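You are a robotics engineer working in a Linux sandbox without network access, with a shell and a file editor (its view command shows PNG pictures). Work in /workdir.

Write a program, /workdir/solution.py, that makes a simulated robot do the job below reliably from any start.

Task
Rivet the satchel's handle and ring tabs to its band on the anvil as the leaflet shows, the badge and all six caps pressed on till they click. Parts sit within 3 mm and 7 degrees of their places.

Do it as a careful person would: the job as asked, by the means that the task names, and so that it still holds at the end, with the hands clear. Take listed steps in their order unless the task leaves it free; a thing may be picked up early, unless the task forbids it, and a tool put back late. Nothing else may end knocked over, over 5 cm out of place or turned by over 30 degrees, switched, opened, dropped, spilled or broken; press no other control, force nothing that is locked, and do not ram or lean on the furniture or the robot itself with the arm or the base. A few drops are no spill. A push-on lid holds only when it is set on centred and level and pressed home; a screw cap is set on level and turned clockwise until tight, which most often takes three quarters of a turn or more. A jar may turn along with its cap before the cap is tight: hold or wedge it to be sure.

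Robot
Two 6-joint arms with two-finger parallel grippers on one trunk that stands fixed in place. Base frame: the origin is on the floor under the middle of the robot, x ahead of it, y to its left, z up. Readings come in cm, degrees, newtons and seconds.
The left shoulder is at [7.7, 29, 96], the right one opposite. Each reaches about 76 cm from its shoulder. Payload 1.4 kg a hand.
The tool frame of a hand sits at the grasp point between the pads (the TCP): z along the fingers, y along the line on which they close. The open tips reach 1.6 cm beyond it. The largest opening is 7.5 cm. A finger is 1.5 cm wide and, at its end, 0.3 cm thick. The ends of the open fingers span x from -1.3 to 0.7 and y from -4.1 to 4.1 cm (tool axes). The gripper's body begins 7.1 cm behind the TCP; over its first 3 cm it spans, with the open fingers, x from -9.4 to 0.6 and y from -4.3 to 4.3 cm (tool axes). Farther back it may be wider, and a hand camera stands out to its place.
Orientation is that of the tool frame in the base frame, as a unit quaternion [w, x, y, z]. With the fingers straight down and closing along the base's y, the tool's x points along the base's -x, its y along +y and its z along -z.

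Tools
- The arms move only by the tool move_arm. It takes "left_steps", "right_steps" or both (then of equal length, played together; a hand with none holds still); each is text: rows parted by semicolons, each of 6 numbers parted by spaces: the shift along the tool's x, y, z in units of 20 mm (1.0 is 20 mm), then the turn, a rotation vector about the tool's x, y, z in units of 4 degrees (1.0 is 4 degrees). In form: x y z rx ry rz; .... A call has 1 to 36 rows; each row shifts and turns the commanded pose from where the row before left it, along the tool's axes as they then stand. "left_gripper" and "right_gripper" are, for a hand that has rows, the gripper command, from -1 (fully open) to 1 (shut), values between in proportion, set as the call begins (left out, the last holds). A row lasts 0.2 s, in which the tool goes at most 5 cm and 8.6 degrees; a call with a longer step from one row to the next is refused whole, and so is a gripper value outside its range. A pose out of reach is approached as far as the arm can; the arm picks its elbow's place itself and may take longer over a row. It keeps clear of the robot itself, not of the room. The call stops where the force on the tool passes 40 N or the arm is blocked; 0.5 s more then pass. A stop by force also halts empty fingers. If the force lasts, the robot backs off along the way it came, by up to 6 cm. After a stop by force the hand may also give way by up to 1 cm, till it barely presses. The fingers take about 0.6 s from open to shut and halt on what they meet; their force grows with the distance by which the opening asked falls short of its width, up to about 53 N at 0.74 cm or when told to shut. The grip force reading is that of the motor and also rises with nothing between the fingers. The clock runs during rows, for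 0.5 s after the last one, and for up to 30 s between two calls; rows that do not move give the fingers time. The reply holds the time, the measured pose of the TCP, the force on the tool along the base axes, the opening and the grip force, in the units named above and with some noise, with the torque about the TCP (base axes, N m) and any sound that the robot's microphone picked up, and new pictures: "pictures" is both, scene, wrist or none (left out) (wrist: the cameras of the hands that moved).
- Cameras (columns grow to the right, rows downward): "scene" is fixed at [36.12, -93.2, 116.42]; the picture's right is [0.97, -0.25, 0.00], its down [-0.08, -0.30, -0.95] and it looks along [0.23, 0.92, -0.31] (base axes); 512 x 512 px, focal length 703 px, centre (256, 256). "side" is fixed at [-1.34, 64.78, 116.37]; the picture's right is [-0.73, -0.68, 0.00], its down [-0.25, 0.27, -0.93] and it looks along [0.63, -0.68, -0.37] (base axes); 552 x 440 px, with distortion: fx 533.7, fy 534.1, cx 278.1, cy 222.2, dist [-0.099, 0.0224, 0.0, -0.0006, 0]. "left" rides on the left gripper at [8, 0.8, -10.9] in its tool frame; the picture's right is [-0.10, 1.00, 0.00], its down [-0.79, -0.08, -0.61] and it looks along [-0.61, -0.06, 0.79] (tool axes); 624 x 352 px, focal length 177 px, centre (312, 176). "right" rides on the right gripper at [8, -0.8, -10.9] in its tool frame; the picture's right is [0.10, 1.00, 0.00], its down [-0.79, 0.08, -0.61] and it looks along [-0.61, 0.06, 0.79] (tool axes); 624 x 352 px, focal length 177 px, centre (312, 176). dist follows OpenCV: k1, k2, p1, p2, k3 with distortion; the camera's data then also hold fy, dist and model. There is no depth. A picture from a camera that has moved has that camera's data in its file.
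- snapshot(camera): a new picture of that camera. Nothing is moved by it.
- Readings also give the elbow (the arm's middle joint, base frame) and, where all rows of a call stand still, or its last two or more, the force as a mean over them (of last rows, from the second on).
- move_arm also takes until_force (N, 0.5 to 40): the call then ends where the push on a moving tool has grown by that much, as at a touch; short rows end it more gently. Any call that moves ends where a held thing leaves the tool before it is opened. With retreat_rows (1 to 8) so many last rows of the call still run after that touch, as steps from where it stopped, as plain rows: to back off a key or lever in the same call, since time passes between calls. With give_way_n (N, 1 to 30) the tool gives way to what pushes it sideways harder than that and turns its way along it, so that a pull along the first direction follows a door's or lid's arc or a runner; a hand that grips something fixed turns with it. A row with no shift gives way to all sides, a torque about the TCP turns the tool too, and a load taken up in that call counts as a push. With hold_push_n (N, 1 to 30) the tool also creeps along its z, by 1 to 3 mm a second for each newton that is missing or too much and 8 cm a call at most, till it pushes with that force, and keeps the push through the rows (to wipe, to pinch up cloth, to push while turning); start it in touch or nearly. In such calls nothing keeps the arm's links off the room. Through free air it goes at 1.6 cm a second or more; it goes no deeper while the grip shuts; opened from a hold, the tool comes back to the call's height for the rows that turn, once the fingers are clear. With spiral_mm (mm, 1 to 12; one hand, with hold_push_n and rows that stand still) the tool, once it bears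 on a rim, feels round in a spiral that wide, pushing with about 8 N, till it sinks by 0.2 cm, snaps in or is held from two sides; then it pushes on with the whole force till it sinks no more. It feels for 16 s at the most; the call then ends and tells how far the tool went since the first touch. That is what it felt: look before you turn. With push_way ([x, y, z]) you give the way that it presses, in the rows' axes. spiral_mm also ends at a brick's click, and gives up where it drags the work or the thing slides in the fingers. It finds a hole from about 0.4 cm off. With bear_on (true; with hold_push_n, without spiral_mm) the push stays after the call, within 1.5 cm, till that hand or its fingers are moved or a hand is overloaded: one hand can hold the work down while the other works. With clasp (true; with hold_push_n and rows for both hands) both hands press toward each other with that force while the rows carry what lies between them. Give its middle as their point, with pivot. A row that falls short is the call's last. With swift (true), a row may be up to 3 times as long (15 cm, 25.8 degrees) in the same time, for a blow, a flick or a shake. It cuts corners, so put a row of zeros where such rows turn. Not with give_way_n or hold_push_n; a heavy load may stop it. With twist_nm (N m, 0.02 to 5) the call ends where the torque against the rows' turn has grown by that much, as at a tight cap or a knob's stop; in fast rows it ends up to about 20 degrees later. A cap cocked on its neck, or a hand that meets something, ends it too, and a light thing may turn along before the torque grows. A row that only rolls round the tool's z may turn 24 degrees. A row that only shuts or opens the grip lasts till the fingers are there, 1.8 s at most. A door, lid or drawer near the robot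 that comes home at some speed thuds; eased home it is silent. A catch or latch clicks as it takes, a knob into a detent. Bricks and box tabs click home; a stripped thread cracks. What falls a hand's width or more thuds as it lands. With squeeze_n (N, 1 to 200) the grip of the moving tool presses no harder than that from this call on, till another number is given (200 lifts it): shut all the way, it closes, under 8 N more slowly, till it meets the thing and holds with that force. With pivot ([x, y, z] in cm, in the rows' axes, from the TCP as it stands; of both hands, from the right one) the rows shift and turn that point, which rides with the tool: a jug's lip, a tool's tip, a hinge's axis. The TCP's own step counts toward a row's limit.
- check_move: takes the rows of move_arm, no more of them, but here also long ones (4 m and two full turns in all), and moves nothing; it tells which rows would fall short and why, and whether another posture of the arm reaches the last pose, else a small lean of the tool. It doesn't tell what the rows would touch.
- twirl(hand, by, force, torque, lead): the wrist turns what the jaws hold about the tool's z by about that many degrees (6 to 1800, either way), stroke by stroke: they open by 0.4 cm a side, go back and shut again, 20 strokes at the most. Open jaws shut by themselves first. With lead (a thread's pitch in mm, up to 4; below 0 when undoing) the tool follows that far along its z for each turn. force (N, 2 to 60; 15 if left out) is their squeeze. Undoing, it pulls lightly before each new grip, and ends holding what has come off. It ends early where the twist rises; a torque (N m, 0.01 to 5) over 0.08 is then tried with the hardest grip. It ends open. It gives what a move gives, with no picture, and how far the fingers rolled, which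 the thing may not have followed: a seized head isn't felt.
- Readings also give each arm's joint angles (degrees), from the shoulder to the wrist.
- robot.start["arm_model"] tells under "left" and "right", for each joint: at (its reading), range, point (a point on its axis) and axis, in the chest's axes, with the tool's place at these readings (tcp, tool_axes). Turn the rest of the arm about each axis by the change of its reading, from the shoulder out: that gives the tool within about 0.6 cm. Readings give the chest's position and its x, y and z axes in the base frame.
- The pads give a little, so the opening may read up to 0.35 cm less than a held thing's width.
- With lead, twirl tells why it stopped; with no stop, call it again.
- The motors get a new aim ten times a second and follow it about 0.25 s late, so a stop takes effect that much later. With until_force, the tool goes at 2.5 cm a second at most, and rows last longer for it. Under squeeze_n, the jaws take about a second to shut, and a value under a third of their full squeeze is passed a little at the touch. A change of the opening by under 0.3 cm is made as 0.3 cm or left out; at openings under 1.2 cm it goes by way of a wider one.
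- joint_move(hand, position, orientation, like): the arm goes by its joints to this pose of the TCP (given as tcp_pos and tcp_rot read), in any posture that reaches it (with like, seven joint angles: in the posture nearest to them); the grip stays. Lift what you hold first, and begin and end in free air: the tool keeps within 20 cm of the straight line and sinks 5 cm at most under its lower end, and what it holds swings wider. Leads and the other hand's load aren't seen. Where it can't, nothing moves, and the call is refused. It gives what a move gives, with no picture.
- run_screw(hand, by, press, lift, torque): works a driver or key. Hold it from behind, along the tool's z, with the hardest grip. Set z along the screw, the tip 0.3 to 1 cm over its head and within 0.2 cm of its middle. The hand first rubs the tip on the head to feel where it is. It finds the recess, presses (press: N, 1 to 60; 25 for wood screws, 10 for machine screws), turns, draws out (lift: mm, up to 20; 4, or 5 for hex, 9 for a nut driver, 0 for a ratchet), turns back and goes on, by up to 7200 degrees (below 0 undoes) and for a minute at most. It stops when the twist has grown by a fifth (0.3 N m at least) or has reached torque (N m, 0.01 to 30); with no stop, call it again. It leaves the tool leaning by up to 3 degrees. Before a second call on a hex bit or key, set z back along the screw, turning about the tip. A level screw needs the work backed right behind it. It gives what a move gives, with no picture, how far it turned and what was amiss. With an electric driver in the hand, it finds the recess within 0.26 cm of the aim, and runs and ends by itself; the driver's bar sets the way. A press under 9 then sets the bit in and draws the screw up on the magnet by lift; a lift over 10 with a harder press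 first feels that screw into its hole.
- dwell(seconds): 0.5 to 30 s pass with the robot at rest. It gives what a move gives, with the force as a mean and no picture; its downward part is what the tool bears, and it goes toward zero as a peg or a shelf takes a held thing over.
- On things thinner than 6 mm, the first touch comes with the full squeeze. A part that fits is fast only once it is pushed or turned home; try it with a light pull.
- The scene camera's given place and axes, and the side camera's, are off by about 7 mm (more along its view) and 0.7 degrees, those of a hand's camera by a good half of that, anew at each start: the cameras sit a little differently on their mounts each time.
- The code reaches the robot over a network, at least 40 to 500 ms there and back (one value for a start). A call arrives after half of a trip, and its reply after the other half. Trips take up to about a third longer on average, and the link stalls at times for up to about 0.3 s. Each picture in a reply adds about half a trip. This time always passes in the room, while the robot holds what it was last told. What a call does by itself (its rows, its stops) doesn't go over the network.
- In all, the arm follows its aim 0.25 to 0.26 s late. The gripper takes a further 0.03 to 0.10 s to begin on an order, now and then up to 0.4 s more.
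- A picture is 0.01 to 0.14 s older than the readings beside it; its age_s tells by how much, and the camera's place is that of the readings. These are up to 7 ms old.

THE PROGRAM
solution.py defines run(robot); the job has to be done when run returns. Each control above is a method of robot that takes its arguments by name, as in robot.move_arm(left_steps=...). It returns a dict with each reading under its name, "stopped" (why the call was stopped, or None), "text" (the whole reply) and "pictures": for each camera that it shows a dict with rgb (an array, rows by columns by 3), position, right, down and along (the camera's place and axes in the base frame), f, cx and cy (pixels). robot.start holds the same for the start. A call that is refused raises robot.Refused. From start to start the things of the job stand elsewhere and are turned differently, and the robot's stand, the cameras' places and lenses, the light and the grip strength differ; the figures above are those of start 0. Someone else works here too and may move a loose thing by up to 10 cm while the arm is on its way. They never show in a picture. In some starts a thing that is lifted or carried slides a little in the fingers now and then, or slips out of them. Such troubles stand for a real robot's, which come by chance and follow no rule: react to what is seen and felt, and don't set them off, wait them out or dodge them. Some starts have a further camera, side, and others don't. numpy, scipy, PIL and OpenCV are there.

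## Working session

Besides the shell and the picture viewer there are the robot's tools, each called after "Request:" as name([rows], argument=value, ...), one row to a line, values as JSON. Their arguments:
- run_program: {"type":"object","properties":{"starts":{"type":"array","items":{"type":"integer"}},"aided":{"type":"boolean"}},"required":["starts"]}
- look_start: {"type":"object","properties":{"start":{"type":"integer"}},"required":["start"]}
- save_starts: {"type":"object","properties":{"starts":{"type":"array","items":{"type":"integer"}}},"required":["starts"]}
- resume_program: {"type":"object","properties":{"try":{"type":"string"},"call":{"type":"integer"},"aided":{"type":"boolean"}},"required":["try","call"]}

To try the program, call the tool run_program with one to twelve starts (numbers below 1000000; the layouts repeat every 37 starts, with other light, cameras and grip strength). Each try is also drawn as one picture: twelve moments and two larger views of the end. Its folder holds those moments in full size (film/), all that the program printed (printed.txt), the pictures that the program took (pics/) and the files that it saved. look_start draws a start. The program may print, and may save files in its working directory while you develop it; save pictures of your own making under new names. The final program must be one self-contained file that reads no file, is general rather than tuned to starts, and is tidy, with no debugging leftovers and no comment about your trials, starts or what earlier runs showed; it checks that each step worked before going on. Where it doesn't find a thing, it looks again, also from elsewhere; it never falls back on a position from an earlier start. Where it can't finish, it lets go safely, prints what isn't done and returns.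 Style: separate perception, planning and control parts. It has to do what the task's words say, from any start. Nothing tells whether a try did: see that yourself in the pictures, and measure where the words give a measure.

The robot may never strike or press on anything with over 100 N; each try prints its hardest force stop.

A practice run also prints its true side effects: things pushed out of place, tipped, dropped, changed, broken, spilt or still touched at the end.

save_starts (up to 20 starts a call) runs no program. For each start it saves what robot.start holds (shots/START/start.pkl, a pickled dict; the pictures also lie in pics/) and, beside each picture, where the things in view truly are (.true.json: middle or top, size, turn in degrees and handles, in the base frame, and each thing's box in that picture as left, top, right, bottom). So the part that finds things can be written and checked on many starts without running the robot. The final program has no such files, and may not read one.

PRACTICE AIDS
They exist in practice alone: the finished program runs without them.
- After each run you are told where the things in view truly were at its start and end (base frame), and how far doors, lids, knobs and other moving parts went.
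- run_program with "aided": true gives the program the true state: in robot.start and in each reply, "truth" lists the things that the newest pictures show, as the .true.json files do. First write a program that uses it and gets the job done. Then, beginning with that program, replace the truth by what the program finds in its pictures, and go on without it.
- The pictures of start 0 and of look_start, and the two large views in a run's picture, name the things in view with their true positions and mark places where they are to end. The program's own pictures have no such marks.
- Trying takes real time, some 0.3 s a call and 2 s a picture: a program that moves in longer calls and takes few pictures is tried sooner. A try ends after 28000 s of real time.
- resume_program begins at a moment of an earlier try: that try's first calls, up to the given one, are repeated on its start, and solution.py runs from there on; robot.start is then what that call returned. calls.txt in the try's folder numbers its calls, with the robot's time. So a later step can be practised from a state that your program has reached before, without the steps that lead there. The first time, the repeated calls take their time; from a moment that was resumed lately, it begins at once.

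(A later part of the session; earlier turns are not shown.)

```bash
cd /workdir && cat src/10_geometry.py src/20_camera.py
```

```text
"""Rivets a satchel's handle and ring tabs to its band on the anvil.

The file has four parts: geometry, perception, planning and control; the job at the end ties
them together. Lengths are in cm, angles in degrees, and poses are 4 x 4 matrices.
"""
import collections
import contextlib
import functools
import heapq
import itertools

import cv2
import numpy as np
from scipy.linalg import block_diag
from scipy.spatial import ConvexHull
from scipy.spatial.transform import Rotation


class Trouble(Exception):
    """A step did not work, but may when it is tried again."""


# =============================================================================================
# Geometry
# =============================================================================================

X, Y, Z = np.eye(3)


def norm(v):
    return np.linalg.norm(v, axis=-1)


def dot(a, b):
    return np.sum(a * b, -1)


def unit(v):
    return v / np.maximum(norm(v), 1e-12)[..., None]


def wrap(angle, period=360.0):
    return (angle + period / 2) % period - period / 2


def heading(v):
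    return np.degrees(np.arctan2(v[1], v[0]))


def angle_between(a, b):
    return np.degrees(np.arctan2(norm(np.cross(a, b)), np.dot(a, b)))


def pose(place=(0, 0, 0), turn=(0, 0, 0)):
    """The pose with this origin and this rotation vector."""
    matrix = np.eye(4)
    matrix[:3, :3] = cv2.Rodrigues(np.radians(np.asarray(turn, float)))[0]
    matrix[:3, 3] = place
    return matrix


def frame(place, x, y, z):
    matrix = np.eye(4)
    matrix[:3] = np.column_stack([x, y, z, place])
    return matrix


def inverse(matrix):
    result = np.eye(4)
    result[:3, :3] = matrix[:3, :3].T
    result[:3, 3] = -matrix[:3, 3] @ matrix[:3, :3]
    return result


def apply(matrix, points):
    return np.asarray(points) @ matrix[:3, :3].T + matrix[:3, 3]


def turn_of(matrix):
    return Rotation.from_matrix(matrix[..., :3, :3]).as_rotvec(degrees=True)


def tilt_of(matrix):
    return angle_between(matrix[:3, 2], Z)


def shifted(matrix, shift):
    return pose(shift) @ matrix


def nudged(matrix, twist):
    """The pose shifted by twist[:3] and turned about its own origin by twist[3:], in outer axes."""
    result = pose(turn=twist[3:]) @ matrix
    result[:3, 3] = matrix[:3, 3] + twist[:3]
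    return result


def twist_between(start, end):
    """The twist that nudges start to end."""
    return np.r_[end[:3, 3] - start[:3, 3], turn_of(end @ inverse(start))]


def levelled(matrix, like):
    """The pose with the height and the tilt of another."""
    return nudged(like, twist_between(like, matrix) * [1, 1, 0, 0, 0, 1])


def pointing(place, yaw, tilt=0.0, lean=0.0):
    """A tool pose with the fingers down, tilted towards the heading yaw and leaning sideways."""
    return pose(place, yaw * Z) @ pose(turn=-lean * X) @ pose(turn=(180 - tilt) * Y)


class Kinematics:
    """The joints of one arm, as its readings describe them."""

    LIMITS = np.array([[-148, 173], [-88, 118], [14, 175], [-88, 88], [2, 178], [-118, 118]])
    SHOULDER, UPPER_ARM, FOREARM, WRIST, FLANGE = 2.0, 26.4, (24.5, 6.0), 7.4, (4.4, 16.63)
    LEDGE = (9.5, -10.3)  # the x and z of its edge, from the arm's base

    def __init__(self, hand, chest):
        self.sign = 1 if hand == "right" else -1
        self.base = np.asarray(chest) + [6.0, -30.0 * self.sign, 0]

    def chain(self, joints):
        """The tool's pose, and each joint's axis and a point on it."""
        links = [((0, 0, 0), self.sign * Z, 0), (self.SHOULDER * X, Y, 0),
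                 (self.UPPER_ARM * Z, Y, 90), ((self.FOREARM[0], 0, self.FOREARM[1]), Y, 90),
                 (-self.WRIST * Z, -self.sign * X, 90), ((0, 0, 0), -self.sign * Z, 0)]
        link, axes, points = pose(self.base), [], []
        for (offset, axis, zero), angle in zip(links, joints):
            link = link @ pose(offset, axis * (angle - zero))
            axes.append(link[:3, :3] @ axis)
            points.append(link[:3, 3])
        tool = link @ pose((-self.FLANGE[0], 0, -self.FLANGE[1]), 180 * Y)
        return tool, np.array(axes), np.array(points)

    def tool(self, joints):
        return self.chain(joints)[0]

    def joints(self, tool):
        """The joint angles for one or many tool poses; with the arm stretched out if too far."""
        x, _, z, place = np.moveaxis(tool[..., :3, :], -1, 0)
        wrist = place - self.FLANGE[0] * x - self.FLANGE[1] * z - self.base
        swing = np.arctan2(wrist[..., 1], wrist[..., 0])
        out = np.stack([np.cos(swing), np.sin(swing), 0 * swing], -1)
        pitch = np.arctan2(dot(z, out), z[..., 2]) % (2 * np.pi)
        lean = np.arcsin(np.clip(z[..., 1] * out[..., 0] - z[..., 0] * out[..., 1], -1, 1))
        back = np.cos(pitch)[..., None] * out - np.sin(pitch)[..., None] * Z
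        roll = np.arctan2(dot(np.cross(back, x), z), dot(back, x))
        u = dot(wrist, out) - self.SHOULDER - self.WRIST * np.sin(pitch)
        v = wrist[..., 2] - self.WRIST * np.cos(pitch)
        a, b = self.UPPER_ARM, np.hypot(*self.FOREARM)
        bend = np.arccos(np.clip((u * u + v * v - a * a - b * b) / (2 * a * b), -1, 1))
        lift = np.arctan2(u, v) - np.arctan2(b * np.sin(bend), a + b * np.cos(bend))
        elbow = bend + np.arctan2(self.FOREARM[1], self.FOREARM[0])
        return np.degrees(np.stack([self.sign * swing, lift, elbow, pitch - lift - elbow,
                                    np.pi / 2 - self.sign * lean, self.sign * roll], -1))

    def margins(self, joints):
        """How far each joint is from its limits."""
        return np.minimum(joints - self.LIMITS[:, 0], self.LIMITS[:, 1] - joints)

    def trunk_gap(self, tool):
        """How far the camera, the gripper and the fingers are from the ledge at the trunk's front."""
        balls = np.array([(8.8, -0.8 * self.sign, -12.2, 1), (-4.2, 0, -8.3, 1), (-1, 0, -1.4, 1)])
        beyond = balls @ tool[..., [0, 2], :].swapaxes(-1, -2) - self.base[[0, 2]] - self.LEDGE
        return np.min(norm(np.maximum(beyond, 0)) + np.minimum(beyond.max(-1), 0) - [2, 8.3, 3.6], -1)

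    def loads(self, joints):
        """The torque of the arm's own weight on each joint, in N m."""
        tool, axes, points = self.chain(joints)
        masses = np.array([0, 1.2, 1.0, 0.45, 0.4, 0.7])
        centres = np.array([points[0], points[1:3].mean(0), points[2:4].mean(0), points[3],
                            points[4], points[4] + 7 * tool[:3, 2]])
        beyond = np.triu(np.ones((6, 6))) * masses
        levers = beyond @ centres - beyond.sum(1)[:, None] * points
        return 0.0981 * (axes[:, 1] * levers[:, 0] - axes[:, 0] * levers[:, 1])


# =============================================================================================
# Perception
# =============================================================================================

TABLE = 74.0
FINGER_END = 1.6


class Eye:
    """The camera of one hand, and what is known of how its true pose differs from the read one.

    The differences are joint offsets, the joints' sag under the arm's weight, the camera's seat
    on its mount, and a shift of the whole arm.
    """

    SPREAD = np.r_[0.4, 0.8, 0.7, 2, 1.5, 2.5, 0.04, 0.07, 0.3, 0.5, [0.08] * 3, [0.2] * 3, 1, 0.4, 0.4]
    SAG = np.array([0.06, 0.08, 0.3, 0.7])  # degrees per N m

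    def __init__(self, hand, start):
        self.hand = hand
        self.kinematics = Kinematics(hand, start["chest position"])
        self.grip = inverse(read_camera(start["pictures"][hand])) @ read_tool(start, hand)  # in the camera's axes
        self.errors = np.zeros(len(self.SPREAD))
        self.lash = np.zeros(6)  # how far the joints trail their motors at present
        self.bench, self.white = pose((45, 0, TABLE)), None  # where to take the table's colour, and the last one

    def bend(self, joints):
        """How far the true joint angles are from the read ones."""
        sag = (self.SAG + self.errors[6:10]) * self.kinematics.loads(joints)[1:5]
        return self.errors[:6] + np.r_[0, sag, 0]

    def seat(self):
        return inverse(self.grip) @ pose(self.errors[10:13], self.errors[13:16])

    def camera(self, joints, slack=0):
        """The true camera pose, and how it is nudged by each joint and by each of the errors."""
        tool, axes, points = self.kinematics.chain(joints + self.bend(joints) + slack)
        camera = tool @ self.seat()
        by_joint = np.c_[np.radians(np.cross(axes, camera[:3, 3] - points)), axes].T
        by_sag = by_joint[:, 1:5] * self.kinematics.loads(joints)[1:5]
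        by_errors = np.c_[by_joint, by_sag, np.kron(np.eye(2), camera[:3, :3]), np.eye(6, 3)]
        return shifted(camera, self.errors[16:]), by_joint, by_errors

    def fingers(self, joints):
        """The true pose of the fingers at these joint readings."""
        tool = self.kinematics.tool(joints + self.bend(joints))
        return shifted(tool @ self.seat() @ self.grip, self.errors[16:])

    def joints_for(self, fingers):
        """The joint readings at which the fingers truly have this pose."""
        tool = shifted(fingers, -self.errors[16:]) @ inverse(self.seat() @ self.grip)
        true = self.kinematics.joints(tool)
        return true - self.bend(true - self.errors[:6])


def read_tool(reply, hand):
    turn = Rotation.from_quat(np.roll(reply[hand + "_tcp_rot"], -1))
    return pose(reply[hand + "_tcp_pos"], turn.as_rotvec(degrees=True))


def read_camera(picture):
    axes = np.column_stack([picture["right"], picture["down"], picture["along"]])
    return pose(picture["position"], turn_of(axes))


def hull(points):
    return cv2.convexHull(np.asarray(points, np.float32), returnPoints=False)[:, 0]


def fill(mask, outline, value=1):
    corners = np.round(np.clip(outline, -2000, 2000) * 16).astype(np.int32)
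    cv2.fillConvexPoly(mask, corners[hull(outline)], value, shift=4)


def finger_solids(opening):
    """The two fingers in the tool frame, each as a stack of convex pieces."""
    # height above the tip, x of the slanted edge, y of the inner and of the outer face
    sections = [(0, -0.52, 0.0, 0.27), (2.64, -2.77, 0.07, 0.75), (5, -5.03, 0.27, 1.74),
                (6.4, -9.4, 0.3, 2.1), (8.7, -9.4, 0.3, 2.5)]
    return [np.array([(x, side * (opening / 2 + y), FINGER_END - height)
                      for height, edge, *faces in pair for x in (edge, 0.7) for y in faces])
            for pair in zip(sections, sections[1:]) for side in (-1, 1)]


class View:
    """One picture of a hand camera, white-balanced on the table."""

    SLACK = np.array([0.07, 0.04, 0.06, 0.06, 0.07, 0.07])  # how far the joints may be from the model

    def __init__(self, eye, reply):
        picture = reply["pictures"][eye.hand]
        self.eye = eye
        self.focal = picture["f"]
        self.centre = np.array([picture["cx"], picture["cy"]]) - 0.5
        self.opening = reply[eye.hand + "_grip_width"]
        self.joints = eye.kinematics.joints(read_tool(reply, eye.hand)) + eye.lash
        self.slack = np.zeros(6)
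        self.update()
        self.raw = picture["rgb"]
        self.balance()

    def balance(self):
        self.clear = self.beside_gripper()
        self.white = self.table_colour()

    def update(self):
        self.camera, self.by_slack, self.by_errors = self.eye.camera(self.joints, self.slack)

    @property
    def fingers(self):
        return self.camera @ self.eye.grip

    def pixels(self, seen):
        """The pixels of points given in the camera's axes."""
        return seen[..., :2] / np.maximum(seen[..., 2:], 0.5) * self.focal + self.centre

    def project(self, points):
        return self.pixels(apply(inverse(self.camera), points))

    def rays(self, pixels):
        flat = (np.asarray(pixels) - self.centre) / self.focal
        return np.concatenate([flat, np.ones_like(flat[..., :1])], -1) @ self.camera[:3, :3].T

    def on_level(self, pixels, level):
        """The points at this height that the pixels show."""
        rays = self.rays(pixels)
        depth = (level - self.camera[2, 3]) / np.minimum(rays[..., 2:], -1e-3)
        return self.camera[:3, 3] + rays * depth

    def scale(self, points):
        """Pixels per cm at these points."""
        return self.focal / np.maximum((points - self.camera[:3, 3]) @ self.camera[:3, 2], 0.5)

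    def beside_gripper(self, margin=2):
        mask = np.zeros(self.raw.shape[:2], np.uint8)
        body = np.array(list(itertools.product((-9.4, 0.7), (-4.6, 4.6), (-6.8, -10.0))))
        for solid in finger_solids(self.opening) + [body]:
            fill(mask, self.pixels(apply(self.eye.grip, solid)))
        return 1 - cv2.dilate(mask, np.ones((2 * margin + 1,) * 2, np.uint8))

    def table_colour(self):
        """The commonest greyish colour where the table should be."""
        rows, columns = np.nonzero(self.clear[::4, ::4])
        spots = apply(inverse(self.eye.bench), self.on_level(np.c_[columns, rows] * 4.0, TABLE))
        colours = self.raw[rows * 4, columns * 4].astype(np.float32) + 1
        tint = np.log(colours[:, 2] / colours[:, 0])
        keep = np.all(abs(spots - 5 * Y) < (21, 35, np.inf), 1) & (abs(tint - 0.12) < 0.2) & (colours[:, 1] > 55)
        if keep.sum() < 50:
            return np.full(3, 130, np.float32) if self.eye.white is None else self.eye.white
        self.eye.white = np.median(colours[keep], 0)
        return self.eye.white

    def plain(self):
        """The picture without thin light lines, such as stitches."""
        return cv2.morphologyEx(self.raw, cv2.MORPH_OPEN, cv2.getStructuringElement(cv2.MORPH_ELLIPSE, (5, 5)))

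    def values(self, name, pixels, stitched=False):
        return channel(sample(self.plain if stitched else self.raw, pixels) / self.white, name)

    def shows(self, points):
        return sample(self.clear, self.project(points), cv2.INTER_NEAREST) > 0


def channel(colours, name):
    """White-balanced colours as "rgb", "grey", "red", "gold" or "brass"; the table is 1 or 0.
    Gold tells the metal from leather best, and brass puts its outline most truly."""
    red, green, blue = np.moveaxis(colours, -1, 0)
    if name == "grey":
        return (red + green + blue) / 3
    if name == "red":
        return (red - green) / (red + green + 0.15)
    if name == "gold":
        return 2 * ((green - blue) / (green + blue + 0.15) - 1.2 * channel(colours, "red"))
    if name == "brass":
        return (1.5 * green - 0.5 * red - blue) / (channel(colours, "grey") + 0.25)
    return colours


def sample(image, pixels, method=cv2.INTER_LINEAR):
    """The image's values at pixels of any array shape; zero outside it."""
    flat = np.asarray(pixels, np.float32).reshape(-1, 2)
    padded = np.resize(flat, (len(flat) // 512 + 1, 512, 2)) if len(flat) else np.zeros((1, 1, 2), np.float32)
    values = cv2.remap(image, padded, None, method).reshape(-1, *image.shape[2:])
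    return values[:len(flat)].reshape(np.shape(pixels)[:-1] + image.shape[2:])


class Body:
    """A rigid thing: its shape, its pose, and how far that may be from a first guess."""

    def __init__(self, shape, guess, spread=(0,) * 6):
        self.shape = shape
        self.pose = guess.copy()
        self.holder = None  # the eye of the hand that holds it; the pose is then in the tool frame
        self.berth = None  # where it last stood as a loose part
        self.sunk = -np.inf  # the level in its own frame under which a recess hides it
        self.certainty = np.inf  # how well a post or cap matched, until it has been looked at closely
        self.expect(spread)

    def expect(self, spread, about=None):
        """Takes the pose as the guess; the spread is along and round the axes of this frame, if one is given."""
        about = pose(self.place) if about is None else about
        lever = np.radians(np.cross(about[:3, 3] - self.place, np.eye(3)))
        moves = np.kron(np.eye(2), about[:3, :3].T) @ np.block([[np.eye(3), lever], [np.zeros((3, 3)), np.eye(3)]])
        self.guess, self.weights = self.pose.copy(), moves.T @ np.diag(np.maximum(spread, 1e-4) ** -2.0) @ moves

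    @property
    def place(self):
        return self.pose[:3, 3]

    @property
    def middle(self):
        return apply(self.pose, self.shape.middle)

    @property
    def top(self):
        return apply(self.pose, self.shape.outermost)[:, 2].max()


class Sighting:
    """Where points of a body were found in a view, each measured along one picture direction;
    the noise of those that were not found is infinite."""

    def __init__(self, view, body, points, directions, pixels, noise):
        self.view, self.body, self.points, self.directions = view, body, points, directions
        self.offsets = np.sum(directions * pixels, 1)
        self.noise = np.broadcast_to(noise, len(points))

    def linearise(self):
        """The misfit in pixels and its slopes by nudges of the camera and of the body."""
        view, body = self.view, self.body
        outer = view.fingers if body.holder is view.eye else np.eye(4)
        world = apply(outer @ body.pose, self.points)
        seen = apply(inverse(view.camera), world)
        misfit = np.sum(self.directions * view.pixels(seen), 1) - self.offsets
        depth = np.maximum(seen[:, 2:], 0.5)
        along = -np.sum(self.directions * seen[:, :2], 1, keepdims=True) / depth
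        slope = (np.c_[self.directions, along] * view.focal / depth) @ view.camera[:3, :3].T
        by_camera = -np.c_[slope, np.radians(np.cross(world - view.camera[:3, 3], slope))]
        slope = slope @ outer[:3, :3]
        by_body = np.c_[slope, np.radians(np.cross(self.points @ body.pose[:3, :3].T, slope))]
        return misfit, by_camera * (body.holder is not view.eye), by_body

    def hits(self):
        """Which of the points were found where the body's pose puts them."""
        return np.isfinite(self.noise) & (abs(self.linearise()[0]) < 1)


def adjust(sightings, bodies=(), views=(), eyes=(), tolerance=1.0, rounds=2):
    """Moves the given bodies, views and eyes to fit the sightings."""
    slots, size = {}, 0
    for item in (*bodies, *views, *eyes):
        width = len(Eye.SPREAD) if item in eyes else 6
        slots[item], size = np.arange(size, size + width), size + width
    prior = block_diag(*(body.weights for body in bodies), *[np.diag(View.SLACK ** -2.0)] * len(views),
                       *[np.diag(Eye.SPREAD ** -2.0)] * len(eyes))
    for _ in range(rounds):
        normal = prior.copy()
        gradient = prior @ np.concatenate([twist_between(b.guess, b.pose) for b in bodies]
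                                          + [v.slack for v in views] + [e.errors for e in eyes])
        for sighting in sightings:
            view = sighting.view
            misfit, by_camera, by_body = sighting.linearise()
            blocks = [(slots[item], slope) for item, slope in (
                (sighting.body, by_body), (view, by_camera @ view.by_slack),
                (view.eye, by_camera @ view.by_errors)) if item in slots]
            if blocks:
                index, slope = np.concatenate([b[0] for b in blocks]), np.hstack([b[1] for b in blocks])
                weight = sighting.noise ** -2.0 / (1 + (misfit / tolerance) ** 2)
                normal[np.ix_(index, index)] += slope.T @ (slope * weight[:, None])
                gradient[index] += slope.T @ (weight * misfit)
        step = -np.linalg.solve(normal, gradient)
        for body in bodies:
            body.pose = nudged(body.pose, step[slots[body]])
        for eye in eyes:
            eye.errors = eye.errors + step[slots[eye]]
        for view in views:
            view.slack = view.slack + step[slots[view]]
            view.update()


def gold_spots(view):
    """The middles of the gold patches that are about as big as a post or a cap."""
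    gold = cv2.GaussianBlur(channel(view.raw / view.white, "gold"), (0, 0), 0.9)
    count, labels, boxes, _ = cv2.connectedComponentsWithStats((gold > 0.14).astype(np.uint8))
    spots = []
    for label in range(1, count):
        left, top, width, height, area = boxes[label]
        if area < 5 or max(width, height) > 60 or min(left, top) < 2:
            continue
        window = np.s_[top - 2:top + height + 2, left - 2:left + width + 2]
        if view.clear[window].shape != (height + 4, width + 4) or not view.clear[window].all():
            continue
        patch = gold[window] * (labels[window] == label)
        weight = np.clip(patch / patch.max() * 2.5 - 0.5, 0, 1)
        rows, columns = np.indices(weight.shape)
        pixel = np.array([np.sum(weight * columns), np.sum(weight * rows)]) / weight.sum()
        pixel += [left - 2, top - 2]
        place = view.on_level(pixel, TABLE + 0.5)
        area = weight.sum() / view.scale(place) ** 2 / norm(view.rays(pixel))
        if patch.max() > 0.2 and 0.35 < area < 2.0 and 12 < place[0] < 82 and abs(place[1]) < 60:
            spots.append(pixel)
    return np.reshape(spots, (-1, 2))


def match_patterns(seen, known, reach):
    """Pairs points of two plane patterns that differ by a small shift, turn and scale."""
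    seen, known = seen[:, 0] + 1j * seen[:, 1], known[:, 0] + 1j * known[:, 1]
    best, pairs = 0, []
    for a, b in zip(*np.nonzero(abs(seen[:, None] - known) < reach)):
        for scale, turn in itertools.product((0.92, 1, 1.08), np.radians(np.linspace(-1.2, 1.2, 7) * reach)):
            gaps = abs(((seen - seen[a]) * scale * np.exp(1j * turn) + known[b])[:, None] - known)
            score = np.exp(-(gaps.min(1) / 1.2) ** 2).sum()
            if score > best:
                best = score
                pairs = [(i, j) for i, j in enumerate(gaps.argmin(1))
                         if gaps[i, j] < 1.5 and gaps[:, j].argmin() == i]
    return pairs if len(pairs) >= 3 else []


def calibrate_on_spots(views):
    """Finds the eyes' errors from how the small gold parts line up between views."""
    def sight(view, body, pixel):
        return Sighting(view, body, np.zeros((2, 3)), np.eye(2), np.array([pixel] * 2), 0.5)

    marks, sightings, done = [], [], []
    for view in views:
        view.update()
        pixels = gold_spots(view)
        known = sum(other.eye is view.eye for other in done)
        done.append(view)
        eyes = list({other.eye: 0 for other in done})
        pairs = []
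        if marks and len(pixels):
            pairs = match_patterns(view.on_level(pixels, TABLE + 0.5), np.array([m.place for m in marks]),
                                   8.0 if known < 2 else 3.0)
        if pairs:
            adjust(sightings + [sight(view, marks[j], pixels[i]) for i, j in pairs], marks, done, eyes, 4.0, 4)
        for pixel in pixels:
            gaps = [norm(view.project(mark.place) - pixel) for mark in marks]
            if not gaps or min(gaps) > 3 + 0.4 * view.scale(view.on_level(pixel, TABLE)):
                marks.append(Body(None, pose(view.on_level(pixel, TABLE + 0.45)), (5, 5, 0.3, 0, 0, 0)))
                gaps.append(0)
            sightings.append(sight(view, marks[np.argmin(gaps)], pixel))
        adjust(sightings, marks, done, eyes, 1.0, 2)
    adjust(sightings, marks, done, eyes, 0.7, 4)
    return marks, sightings
```

```bash
cd /workdir && cat src/22_parts.py src/23_find.py src/24_scene.py src/25_scene.py
```

```text
# The things of the job, each with its origin in the middle of its underside.
POST_PLACES = np.array([-12.1, -9.6, -7.5, 7.5, 9.6, 12.1])  # along the anvil
ANVIL_PLATE, ANVIL_TOP, BLOCK_TOP, RACK_TOP, STAND_TOP = 0.8, 2.6, 1.2, 2.0, 1.4
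DIMPLE_DEPTH, POST_HEAD, POST_LENGTH, PIN_LENGTH = 0.2, 0.15, 1.55, 0.3
STRIP_THICKNESS, BAND_THICKNESS, FOOT_THICKNESS = 0.15, 0.3, 0.35
RING = 1.58  # from a tab's hole, which is its origin, to its ring

ANVIL = Shape("anvil", [
    Piece(prism(rectangle(14.87, 3.19, 0.1), 0, 0.6), DARK),
    Piece(prism(rectangle(14.09, 1.12), 0.6, 2.5)),
    Piece(prism(rectangle(14.09, 1.12, 0.15), 2.5), LIGHT, solid=False),
    *(Piece(prism(circle(0.36, x, y), 0.9), LIGHT, solid=False) for x in (-13.6, 13.6) for y in (-2.2, 2.2))])
BLOCK = Shape("rivet block", [Piece(prism(rectangle(6, 8, 0.2), 0, BLOCK_TOP), RED)])
RACK = Shape("rack", [
    Piece(prism(rectangle(8.9, 6.5), 0, 0.55), RED),
    *(Piece(prism(rectangle(0.45, 6.2) + (x, 0), 0.55, RACK_TOP), ANY) for x in (-5.55, 5.55))])
STAND = Shape("badge stand", [
    Piece(prism(rectangle(2.41, 1.81), 0, 0.37), RED), Piece(prism(rectangle(0.6, 0.5), 0.37, STAND_TOP))])
STRIP = Shape("strip", [
    Piece(prism(rectangle(13.4, 1.39, 0.6), 0, STRIP_THICKNESS), ANY),
    *holes(POST_PLACES, 0.285, STRIP_THICKNESS, ANY)])
BAND = Shape("band", [
    Piece(prism(rectangle(14.2, 2.03, 1.05), 0, BAND_THICKNESS), TAN),
    *holes(POST_PLACES, 0.28, BAND_THICKNESS, DARK), *holes((-1.1, 1.1), 0.2, BAND_THICKNESS, DARK)])
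BADGE = Shape("badge", [
    Piece(np.vstack([prism(circle(1, count=24) * (1.98, 0.89), 0, 0.38), prism(circle(1, count=24) * (1.7, 0.7), 0.55)])),
    Piece(prism(circle(1, count=4) * (1.33, 0.525), 0.56), DARK, solid=False),
    *(Piece(prism(circle(0.12, x, count=6), -PIN_LENGTH, 0)) for x in (-1.1, 1.1))])
POST = Shape("post", [
    Piece(turned((0.53, 0), (0.53, POST_HEAD)), GOLD),
    Piece(turned((0.18, 0.05), (0.18, 1.36), (0.11, POST_LENGTH)), GOLD)])
CAP = Shape("cap", [Piece(turned((0.57, 0), (0.57, 0.65), (0.48, 0.8), (0.3, 0.89), (0.05, 0.93)), GOLD)])
ROUND = (POST, CAP)


def handle_pieces():
    run = np.linspace(-1, 1, 15)
    swell = np.cos(run * np.pi / 2)
    path = np.c_[6.26 * run + 0.49 * np.sin(run * np.pi), 4.46 * swell]
    feet = [Piece(prism(rectangle(2.49, 1.17, 0.6) + (x, 0), 0, FOOT_THICKNESS), BROWN) for x in (-8.09, 8.09)]
    return [*feet, *holes(POST_PLACES[1:5], 0.28, FOOT_THICKNESS, ANY), *tube(path, 0.475 + 0.385 * swell, BROWN)]


def tab_pieces():
    bow = np.radians(np.linspace(0, 180, 9))
    path = np.vstack([(1.33, 0.41), np.c_[1.33 * np.cos(bow), 1.53 + 1.3 * np.sin(bow)], (-1.33, 0.41)])
    ring = [Piece(apply(pose(RING * X, 90 * Z), piece.corners), GOLD) for piece in tube(path, [0.17] * 11, GOLD)]
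    roll = Piece(apply(pose((RING, 0, 0.43), 90 * X), prism(circle(0.43), -1, 1)), BROWN)
    plate = Piece(prism(rectangle(1.26, 1.0, 0.4) + (0.34, 0), 0, FOOT_THICKNESS), BROWN)
    return [plate, *holes([0], 0.28, FOOT_THICKNESS, ANY), roll, *ring]


TALL = HANDLE, TAB = Shape("handle", handle_pieces()), Shape("ring tab", tab_pieces())


@functools.cache
def gripper(opening, with_camera=True):
    """The gripper in the tool frame."""
    body = list(itertools.product((-9.4, 1.0), (-4.6, 4.6), (-7.1, -16)))
    camera = list(itertools.product((7.6, 10.0), (-2.0, 2.0), (-10.4, -13.6)))
    return Shape("gripper", [Piece(corners) for corners in finger_solids(opening) + [body] + [camera] * with_camera])


def filled(hand):
    """A gripper with the room between its fingers counted as part of it."""
    *fingers, body, camera = hand.pieces
    return Shape(hand.name, [Piece(np.vstack([a.corners, b.corners])) for a, b in zip(fingers[::2], fingers[1::2])]
                 + [body, camera])


LOOKING = 5.0  # the opening of a hand that only looks
LOOKING_HAND = filled(gripper(LOOKING))


def ramp(values, low, high):
    return np.clip((values - low) / (high - low), 0, 1)


# How much colours, given by their channels, look like a material, from 0 to 1.
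MATERIALS = {
    "light": lambda c: ramp(c("grey"), 0, 1.1),
    "gold": lambda c: ramp(c("gold"), 0.08, 0.3),
    "brown": lambda c: ramp(c("gold"), -0.04, -0.15) * ramp(c("grey"), 0.75, 0.55) * ramp(c("red"), 0.03, 0.1),
    "orange": lambda c: ramp(c("red"), 0.16, 0.22) * ramp(c("grey"), 0.45, 0.65),
    "wood": lambda c: ramp(abs(c("red") - 0.13), 0.1, 0.04) * ramp(c("gold"), -0.15, -0.05),
    "green": lambda c: ramp(c("red"), 0.0, -0.12) * ramp(c("gold"), 0.05, 0.2),
    "grey": lambda c: ramp(abs(c("red")), 0.07, 0.03) * ramp(c("grey"), 0.5, 0.75),
}


class Plan:
    """Looks down on the table: the views are laid out on a level of the bench, in cells of a fixed size."""

    def __init__(self, views, bench, screens=(), cell=0.2, low=(-27, -38), high=(30, 54)):
        self.views, self.bench, self.screens, self.cell, self.mosaics = views, bench, screens, cell, {}
        self.grid = np.stack(np.meshgrid(*(np.arange(a, b, cell) for a, b in zip(low, high))), -1)

    def mosaic(self, material, height):
        """How much each cell looks like the material. Near views count most, and those hardly in
        which a screen may hide the cell."""
        if (material, height) not in self.mosaics:
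            points = apply(self.bench, np.dstack([self.grid, np.full(self.grid.shape[:2], height)]))
            total = weights = 0
            for view in self.views:
                pixels, trust = view.project(points), np.full_like(view.clear, 30)
                for body in self.screens:
                    for piece in body.shape.solids:
                        fill(trust, view.project(apply(body.pose, piece.corners)))
                weight = sample(view.clear * trust, pixels, cv2.INTER_NEAREST) * norm(points - view.camera[:3, 3]) ** -3.0
                total = total + weight * MATERIALS[material](functools.partial(channel, view.values("rgb", pixels)))
                weights = weights + weight
            self.mosaics[material, height] = (total / np.maximum(weights, 1e-9)).astype(np.float32)
        return self.mosaics[material, height]

    def is_ours(self, place):
        """Whether a small part at this place belongs to the job, and not to the one beside it."""
        x, y, _ = apply(inverse(self.bench), place)
        return x > -23 and y < 33

    def peaks(self, material, height, least):
        """The places at this height that look more like the material than those round them, the best first."""
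        likeness = cv2.GaussianBlur(self.mosaic(material, height), (0, 0), 0.8)
        tops = (likeness == cv2.dilate(likeness, np.ones((7, 7)))) & (likeness > least)
        cells = self.grid[tops][np.argsort(-likeness[tops])]
        return apply(self.bench, prism(cells, height))

    def kernel(self, yaw, inside, reach):
        """A patch turned by yaw that averages over the cells where inside(along, across) holds."""
        ticks = np.arange(-int(reach / self.cell), int(reach / self.cell) + 1) * self.cell
        turned = (ticks + 1j * ticks[:, None]) * np.exp(-1j * np.radians(yaw))
        patch = inside(turned.real, turned.imag).astype(np.float32)
        return patch / patch.sum()

    def search(self, shape, level, count, known, stands=()):
        """The best (score, pose) pairs for a shape on this level, beside the known bodies and over the stands."""
        terms, yaws, reach = PATTERNS[shape]
        best, best_yaws = -np.inf, 0
        for yaw in yaws:
            scores = sum(weight * cv2.filter2D(self.mosaic(material, level + height), -1, self.kernel(yaw, inside, reach),
                                               borderType=cv2.BORDER_REPLICATE) for weight, material, height, inside in terms)
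            best, best_yaws = np.maximum(best, scores), np.where(scores > best, yaw, best_yaws)
        taken = np.zeros(self.grid.shape[:2], np.uint8)
        for body in known:
            for piece in body.shape.solids:
                corners = apply(inverse(self.bench) @ body.pose, piece.corners)
                fill(taken, (corners[:, :2] - self.grid[0, 0]) / self.cell)
        best, found = best - cv2.dilate(taken, np.ones((9, 9))), []
        for stand in stands:
            best -= norm(self.grid - apply(inverse(self.bench), stand.place)[:2]) > stand.shape.radius
        for _ in range(count):
            cell = np.unravel_index(best.argmax(), best.shape)
            found.append((best[cell], self.bench @ pose((*self.grid[cell], level), best_yaws[cell] * Z)))
            best[norm(self.grid - self.grid[cell]) < 2.5] = -np.inf
        return found


def box(half_length, half_width, x=0.0, y=0.0):
    return lambda along, across: (abs(along - x) < half_length) & (abs(across - y) < half_width)


def rim(inner, outer):
    return lambda along, across: box(*outer)(along, across) & ~box(*inner)(along, across)


def mirrored(inside):
    return lambda along, across: inside(abs(along), abs(across))


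def round_posts(inner, outer):
    def inside(along, across):
        distance = np.hypot(abs(along[..., None] - POST_PLACES).min(-1), across)
        return (inner <= distance) & (distance < outer)
    return inside


# What each kind of thing looks like from above: its terms, each a weight, a material, a height
# and a region; the yaws at which it may stand; and how far the terms reach.
PATTERNS = {
    ANVIL: ([(1, "light", 2.6, box(13.5, 0.9)), (-2, "light", 0.8, rim((14.2, 1.3), (15, 2.9))),
             (1, "light", 0.8, rim((15.3, 3.3), (16.3, 4.3)))], np.arange(20, 161, 2), 17),
    BLOCK: ([(1, "wood", 1.2, box(5.8, 7.8)), (-1, "wood", 1.2, rim((6.3, 8.3), (8, 10)))], np.arange(0, 180, 3), 13),
    BAND: ([(1, "orange", 0.3, box(14, 1.8)), (-1, "orange", 0.3, rim((14.4, 2.2), (15.6, 3.2)))],
           np.arange(-90, 90, 2), 16),
    STRIP: ([(-1, "light", 0.15, round_posts(0, 0.25)), (1, "light", 0.15, round_posts(0.45, 1.0)),
             (0.4, "grey", 0.15, box(13, 1.2)), (-0.3, "grey", 0.15, mirrored(box(8, 0.3, 0, 1.9)))],
            np.arange(-90, 90, 1.5), 14),
    HANDLE: ([(0.7, "brown", 0.3, mirrored(box(2.2, 1.0, 8.2))), (0.3, "brown", 4.6, box(2, 0.6)),
              (-0.7, "brown", 0.3, mirrored(lambda a, b: (a > 7) & rim((10.9, 1.5), (11.8, 2.4))(a, b)))],
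             np.arange(0, 180, 3), 12.5),
    TAB: ([(0.6, "brown", 0.3, box(0.9, 0.9, 0.1)), (0.3, "gold", 2.7, box(0.2, 0.7, 1.6)),
           (0.3, "gold", 1.4, lambda a, b: box(0.2, 0.2, 1.6, 1.35)(a, abs(b))),
           (-0.6, "brown", 0.3, lambda a, b: (a < 0.8) & rim((1.2, 1.3), (1.8, 1.9))(a, b))], np.arange(0, 360, 10), 2.7),
    BADGE: ([(0.5, "green", 0.75, box(0.55, 0.25)), (0.5, "gold", 0.6, mirrored(box(0.3, 0.35, 1.4))),
             (-0.5, "gold", 0.6, rim((2.1, 1.1), (2.5, 1.7)))], np.arange(0, 180, 7.5), 3.1),
}


def refine(body, views, blockers=(), reaches=(3, 2, 1.5)):
    """Fits the body's pose to its outlines; returns the share of them that was found in place."""
    for reach in reaches:
        sightings = [trace(view, body, reach, blockers) for view in views]
        adjust(sightings, [body], tolerance=reach / 2.5)
    return match_of(sightings)


def refine_from(starts, body, views, blockers, spread, enough=0.75):
    """Fits the body's pose from each of the starts until one matches well; keeps the best."""
    best = (-1, None)
    for start in starts:
        body.pose = start
        body.expect(spread)
        best = max(best, (refine(body, views, blockers, (4, 3, 2, 1.5, 1.5)), body.pose), key=lambda pair: pair[0])
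        if best[0] > enough:
            break
    body.pose = best[1]
    return best[0]


def likely_poses(body, views, blockers, poses, axes, count=3):
    """Yields those of the poses, each shifted by up to 1.2 cm along two axes, that suit the views best."""
    shifts = np.array(list(itertools.product(np.arange(-12, 13) / 10, repeat=2))) @ axes
    scores, shown = np.zeros((2, len(poses), len(shifts)))
    for view in views:
        placed = outer_frame(view, body)
        inward = inverse(view.camera) @ placed @ inverse(body.pose)
        offsets = shifts @ inward[:3, :3].T
        for look, points, _, normals in outline_samples(view, body, blockers, spacing=2 + body.shape.radius / 4):
            steps = normals * np.maximum(0.06 * view.scale(apply(placed, points)), 1)[:, None]
            for k, each in enumerate(poses):
                pixels = view.pixels(apply(inward @ each, points) + offsets[:, None])
                inside, outside = (view.values(look.channel, pixels + k * steps, look.stitched) for k in (-1, 1))
                clear = sample(view.clear, pixels, cv2.INTER_NEAREST)
                scores[k] += np.sum(np.sqrt(ramp(contrast(look, inside, outside), 0.02, 0.3)) * clear, 1)
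                shown[k] += clear.sum(1)
    scores = scores / np.maximum(shown, 0.7 * shown.max() + 1) - 0.03 * norm(shifts)
    for _ in range(count):
        k, j = np.unravel_index(scores.argmax(), scores.shape)
        scores[max(k - 2, 0):k + 3, norm(shifts - shifts[j]) < 0.35] = -np.inf
        yield shifted(poses[k], shifts[j])


def refit(body, match_at, poses, axes, views, blockers, doubt):
    """Fits the body's pose from where it was, or from a likely pose if that matches better by
    more than the doubt; returns the match."""
    start = body.pose
    fits = [(match_at(start), body.pose)]
    if fits[0][0] < 1 - doubt:
        body.pose = start
        fits += [(match_at(each), body.pose) for each in list(likely_poses(body, views[:2], blockers, poses, axes))]
    match, body.pose = max(fits, key=lambda fit: fit[0] + doubt * (fit is fits[0]))
    body.fits = [round(float(f[0]), 2) for f in fits]  #D
    return match


def doubles(body, others):
    """Whether a post or cap has been fitted onto another one."""
    return body.shape in ROUND and any(
        other is not body and other.shape in ROUND and norm(other.middle - body.middle) < 0.6 for other in others)


def refind(body, views, blockers):
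    """Fits the pose of a standing part anew, also if it has been nudged; returns how well that matches."""
    spins = body.shape in ROUND and tilt_of(body.pose) % 140 < 40
    sweep = 0 if spins else min(50 / body.shape.radius, 20)

    def match_at(start):
        body.pose = start
        body.expect((0.15, 0.15, 0.1 if body.shape in ROUND else 0.02, 0, 0, sweep / 6))
        match = refine(body, views, blockers, (4, 3, 2, 1.5)) * (not doubles(body, blockers))
        return min(match, 0.2 + least_match([trace(view, body, 1.5, blockers) for view in views], body))

    poses = [nudged(body.pose, np.r_[0 * Z, turn * Z]) for turn in np.unique(np.linspace(-sweep, sweep, 15))]
    return refit(body, match_at, poses, np.array([X, Y]), views, blockers, 0.1)


PINCH = pose((0.1, 0, FINGER_END - 0.6))  # about where the pads hold a part


def track_shutting(body, view, blockers):
    """Fits the pose of a part that the fingers have just pushed into line, and that still stands."""
    if body.shape in ROUND:
        body.expect((0.1, 0.03, 0.06, 1, 2, 0))
    else:
        up = view.fingers[2, :3]
        ahead = unit(np.cross(Y, up))
        body.expect((0.1, 0.05, 0.01, 3 if body.shape in TALL else 0.3, 0.05, 1),
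                    frame(PINCH[:3, 3], ahead, np.cross(up, ahead), up))
    refine(body, [view], blockers, (6, 4, 3, 2, 1.5) if body.shape in TALL else (3, 2, 1.5))


def track(body, view, blockers, first):
    """Fits the pose of a held part, also if it has turned between the fingers; it cannot have slid
    far from its first pose without dropping."""
    def slide():
        return apply(body.pose @ inverse(first), PINCH[:3, 3]) - PINCH[:3, 3]

    def match_at(start):
        body.pose = start
        body.expect((0.1, 0.03, 0.06, 1, 2, 0) if body.shape in ROUND else
                    (0.04, 0.02, 0.02, 1.5 if body.shape in TALL else 0.3, 1.5, 0.3), None if body.shape in ROUND else PINCH)
        return refine(body, [view], blockers, (3, 2, 1.5)) - 0.3 * max(norm(slide()) - 0.3, 0)

    if body.shape in ROUND:
        start, match = body.pose, match_of([trace(view, body, 1.5, blockers)])
        body.fits = [round(float(match), 2), round(float(match_at(start)), 2)]  #D
        if match_at(start) < max(match + 0.3, 0.75):
            body.pose = start
        return
    turns = np.linspace(-1, 1, 21) * min(130 / body.shape.radius, 30)
    poses = [PINCH @ pose(turn=turn * Y) @ inverse(PINCH) @ shifted(body.pose, -slide()) for turn in turns]
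    refit(body, match_at, poses, 0.6 * np.array([X, Z]), [view], blockers, 0.25)


def best_views(views, place, blockers, count, radius=0.55):
    """The views that show most of a small thing at this place, and largest."""
    probes = place + radius * np.array([X, -X, Y, -Y, Z, 0 * Z])
    merits = [np.mean(view.shows(probes) & ~hidden(view, probes, blockers)) ** 3 * view.scale(place)
              if view.shows(place) else 0 for view in views]
    return [views[i] for i in np.argsort(merits)[::-1][:count] if merits[i] > 0.3 * max(merits)]


BORE_PROBES = np.array([prism(circle(0.42), 0), prism(circle(0.1), 0)])


def silhouette(view, body):
    """The pixels round a small body, and how much of each it covers."""
    middle = apply(body.pose, body.shape.middle)
    half = int(min(1.25 * view.scale(middle) * norm(view.rays(view.project(middle))) + 3, 60))
    corner = np.round(view.project(middle)) - half
    drawn = np.zeros((8 * half, 8 * half), np.uint8)
    for piece in body.shape.solids:
        fill(drawn, (view.project(apply(body.pose, piece.corners)) - corner + 0.5) * 4 - 0.5, 255)
    drawn = cv2.resize(drawn.astype(np.float32) / 255, None, None, 0.25, 0.25, cv2.INTER_AREA)
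    return np.dstack(np.meshgrid(*[np.arange(2 * half)] * 2)) + corner, cv2.GaussianBlur(drawn, (0, 0), 0.8)


def bore_shows(view, cap):
    """How well a view should show a cap's bore, from 0 to 1."""
    facing = -unit(view.camera[:3, 3] - cap.place) @ cap.pose[:3, 2]
    return ramp(facing, 0.3, 0.55) * ramp(view.scale(cap.place), 6, 12) * view.shows(apply(cap.pose, BORE_PROBES)).all()


def bore_darkness(view, cap, shift):
    """How much darker than most of the rim round it a cap's bore is."""
    rim, bore = view.values("grey", view.project(apply(cap.pose, BORE_PROBES)) + shift)
    return 1 - bore.min() / max(np.percentile(rim, 20), 0.05)


def gold_match(body, views, play=0.25):
    """How well a gold body explains the gold round it, from about 1 down; each view may be off by the play."""
    misfit = total = 1e-6
    evidence = 0
    for view in views:
        pixels, drawn = silhouette(view, body)
        near, shift = cv2.dilate(drawn, np.ones((5, 5))) > 0.02, np.zeros(2)
        limit = play * view.scale(body.place)
        for step in (1, 1, 0):
            usable = sample(view.clear, pixels + shift) * near
            gold = ramp(view.values("gold", pixels + shift), 0.05, 0.43)
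            seen, modelled = (np.tensordot(usable * each + 1e-9, pixels) / np.sum(usable * each + 1e-9)
                              for each in (gold, drawn))
            shift = np.clip(shift + step * (seen - modelled), -limit, limit)
        misfit, total = misfit + np.sum(usable * (gold - drawn) ** 2), total + np.sum(usable * drawn ** 2)
        sharpness = body.shape is CAP and bore_shows(view, body)
        if sharpness:
            evidence += sharpness * np.clip(0.6 * (bore_darkness(view, body, shift) - 0.1 - 0.16 * sharpness), -0.08, 0.12)
    return 1 - misfit / total + np.clip(evidence, -0.15, 0.15)


# Each way that a post or cap can rest: the turn of its axis from upright, the height of its
# origin, and the point of its axis that looks like its middle.
RESTS = [(POST, 0, 0.0, 0.45), (POST, 106, 0.53, 0.5), (CAP, 0, 0.0, 0.45), (CAP, 90, 0.6, 0.45),
         (CAP, 180, 0.95, 0.45)]


def identify(place, level, views, blockers, rests=RESTS):
    """The post or cap, resting on this level, that best explains the gold at this place."""
    best = (-np.inf, None)
    for shape, tilt, height, middle in rests:
        options = []
        for yaw in np.arange(0, 360, 22.5) if tilt % 180 else [0]:
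            guess = pose(turn=yaw * Z) @ pose(turn=tilt * Y)
            guess[:3, 3] = *(place - middle * guess[:3, 2])[:2], level + height
            options.append(Body(shape, guess, (1, 1, 0.03, 0, 0, 20 * (tilt % 180 > 0))))
        body = max(options, key=lambda option: gold_match(option, views))
        refine(body, views, blockers, (2, 1.5, 1.5))
        best = max(best, (gold_match(body, views) - 0.015 * (tilt > 0), body), key=lambda pair: pair[0])
    return best


def reidentify(body, views, blockers):
    """What a post or cap turns out to be in these views, and how well that explains them."""
    level = apply(body.pose, body.shape.corners)[:, 2].min()
    return identify(triangulate(views, np.r_[apply(body.pose, 0.45 * Z)[:2], level + 0.45]), level, views, blockers)


def level_at(place, supports):
    """The height of the top of whatever lies under this place."""
    level = TABLE
    for body in supports:
        inward = inverse(body.pose)
        for piece in body.shape.solids:
            start, end = apply(inward, [(*place[:2], TABLE + 10), (*place[:2], TABLE)])
            level = max(level, TABLE + 10 * (1 - piece.crossed(start, end[None], 0)[0]))
    return TABLE + ANVIL_PLATE if abs(level - TABLE - 0.58) < 0.05 else level


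def find_rivets(plan, supports, blockers, known):
    """The posts and caps that the plan shows besides the known ones; the surest first."""
    options = []
    for height in (0, 1.0, 2.1, 2.85):
        for place in plan.peaks("gold", height + 0.45, 0.22):
            levels = (level_at(place + step, supports) for step in 0.45 * np.array([0 * X, X, -X, Y, -Y]))
            level = next((level for level in levels if abs(level - TABLE - height) < 0.45), None)
            place[2] = (level or 0) + 0.45
            if level is None or not plan.is_ours(place) or any(
                    body.shape.distance(apply(inverse(body.pose), [place])) < 0.35 for body in (*known, *blockers)):
                continue
            seeing = best_views(plan.views, place, blockers, 6)
            if len(seeing) > 1:
                place = triangulate(seeing, place)
                if np.percentile([view.values("gold", view.project(place)) for view in seeing], 30) > 0.14:
                    options.append(identify(place, level, seeing, blockers))
    found = []
    for score, body in sorted(options, key=lambda pair: -pair[0]):
        if score > 0.45 and all(norm((body.middle - other.middle)[:2]) > 0.95 for other in (*known, *found)):
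            body.certainty = score
            found.append(body)
    print('rivets', [describe((b.certainty, b)) for b in found])  #D
    return found


def triangulate(views, place):
    """Moves a place on its level to the middle of the gold that the views show round it."""
    ticks = np.linspace(-0.8, 0.8, 17)
    around = np.dstack([*np.meshgrid(ticks, ticks), np.zeros((17, 17))]).reshape(-1, 3)
    for _ in range(2):
        gold = np.mean([np.clip(view.values("gold", view.project(place + around)), 0, 0.4)
                        for view in views], 0)
        weight = np.maximum(gold - 0.5 * gold.max(), 0) + 1e-9
        place = place + weight @ around / weight.sum()
    return place




def fit_fingers(eye, views):
    """Finds where the fingers are in the camera's axes, from their dark outlines."""
    fingers = Body(None, np.eye(4), [0.4] * 3 + [0.25] * 3)
    fingers.holder = eye
    for reach in (10, 6, 3, 2, 1.5):
        sightings = []
        for view in views:
            view.clear = np.ones_like(view.clear)
            fingers.shape = Shape("fingers", [Piece(solid, DARK) for solid in finger_solids(view.opening)[:4]])
            sightings.append(trace(view, fingers, reach))
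            sightings[-1].noise = np.where(sightings[-1].points[:, 2] > -3, sightings[-1].noise, np.inf)
        adjust(sightings, [fingers], tolerance=reach / 2.5)
    eye.grip = eye.grip @ fingers.pose
    for view in views:
        view.update()
        view.balance()


class Scene:
    """What is known to be where: fixtures, loose parts, and the parts already in their places."""

    def __init__(self):
        self.anvil = None
        self.fixtures, self.loose, self.placed = [], [], []
        self.hints = []  # places where a missing part may be
        self.ghosts = {}  # posts and caps that a close look has not borne out, with their scores

    @property
    def bench(self):
        """The frame of the table: under the anvil's middle, x away from the front edge, y along the anvil."""
        return self.anvil.pose @ pose(turn=-90 * Z)

    def bodies(self, *excepted):
        return [body for body in self.fixtures + self.loose + self.placed if body not in excepted]

    def standing(self, *excepted):
        return [body for body in self.bodies(*excepted) if body.holder is None]

    def supports(self):
        """The things on which a small part may lie."""
        return [self.anvil] + [body for body in self.standing() if body.shape in (BLOCK, RACK, STRIP, BAND)]

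    def top(self):
        """The height that nothing on the table reaches, also if a large part has gone astray."""
        return max(TABLE + (8 if self.lacks_tall() else 4), *(body.top for body in self.standing()))

    def lacks_tall(self):
        return any(self.missing(shape) for shape in (HANDLE, STRIP, BAND))

    def count(self, *shapes):
        return sum(body.shape in shapes for body in self.loose + self.placed)

    def missing(self, shape):
        return max(LARGE_PARTS.get(shape, [len(POST_PLACES)])[0] - self.count(shape), 0)

    def complete(self):
        return not any(self.missing(shape) for shape in (*LARGE_PARTS, *ROUND))

    def doubtful(self):
        """The posts and caps that need a close look: all but the clear, upright posts."""
        return [body for body in self.loose if body.certainty < (
            0.8 if body.shape is POST and tilt_of(body.pose) < 35 and self.count(POST) <= len(POST_PLACES) else np.inf)]

    def forget(self, body):
        for bodies in (self.loose, self.placed):
            if body in bodies:
                bodies.remove(body)

    def on_anvil(self, along=0.0, height=0.0, yaw=0.0):
        return self.anvil.pose @ pose((along, 0, ANVIL_TOP + height), yaw * Z)


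class Watch:
    """The views of one approach, fitted together with everything that they show."""

    def __init__(self, scene, unsure=()):
        self.scene, self.views, self.sightings = scene, [], []
        self.free = scene.standing(scene.anvil, *unsure)
        for body in self.free:
            body.expect((0.12, 0.12, 0, 0, 0, 0 if body.shape in ROUND else 0.4))

    def add(self, view):
        blockers = self.scene.bodies()
        shown = [self.scene.anvil] + [
            body for body in self.free if body.holder is None and (
                body.shape.radius > 5 or view.shows(body.place) and view.scale(body.place) > 5.5)]
        self.views.append(view)
        for reach in (3, 2, 1.5):
            fresh = [trace(view, body, reach, blockers) for body in shown]
            fresh = [s for s in fresh if np.isfinite(s.noise).sum() > max(0.4 * len(s.points), 2)]
            shown = [sighting.body for sighting in fresh]
            seen = [body for body in self.free if any(s.body is body for s in self.sightings + fresh)]
            adjust(self.sightings + fresh, seen, self.views, tolerance=reach / 2.5)
        self.sightings += fresh
        for body in seen:
            if body not in self.scene.placed:
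                body.pose = body.guess
        return view
```

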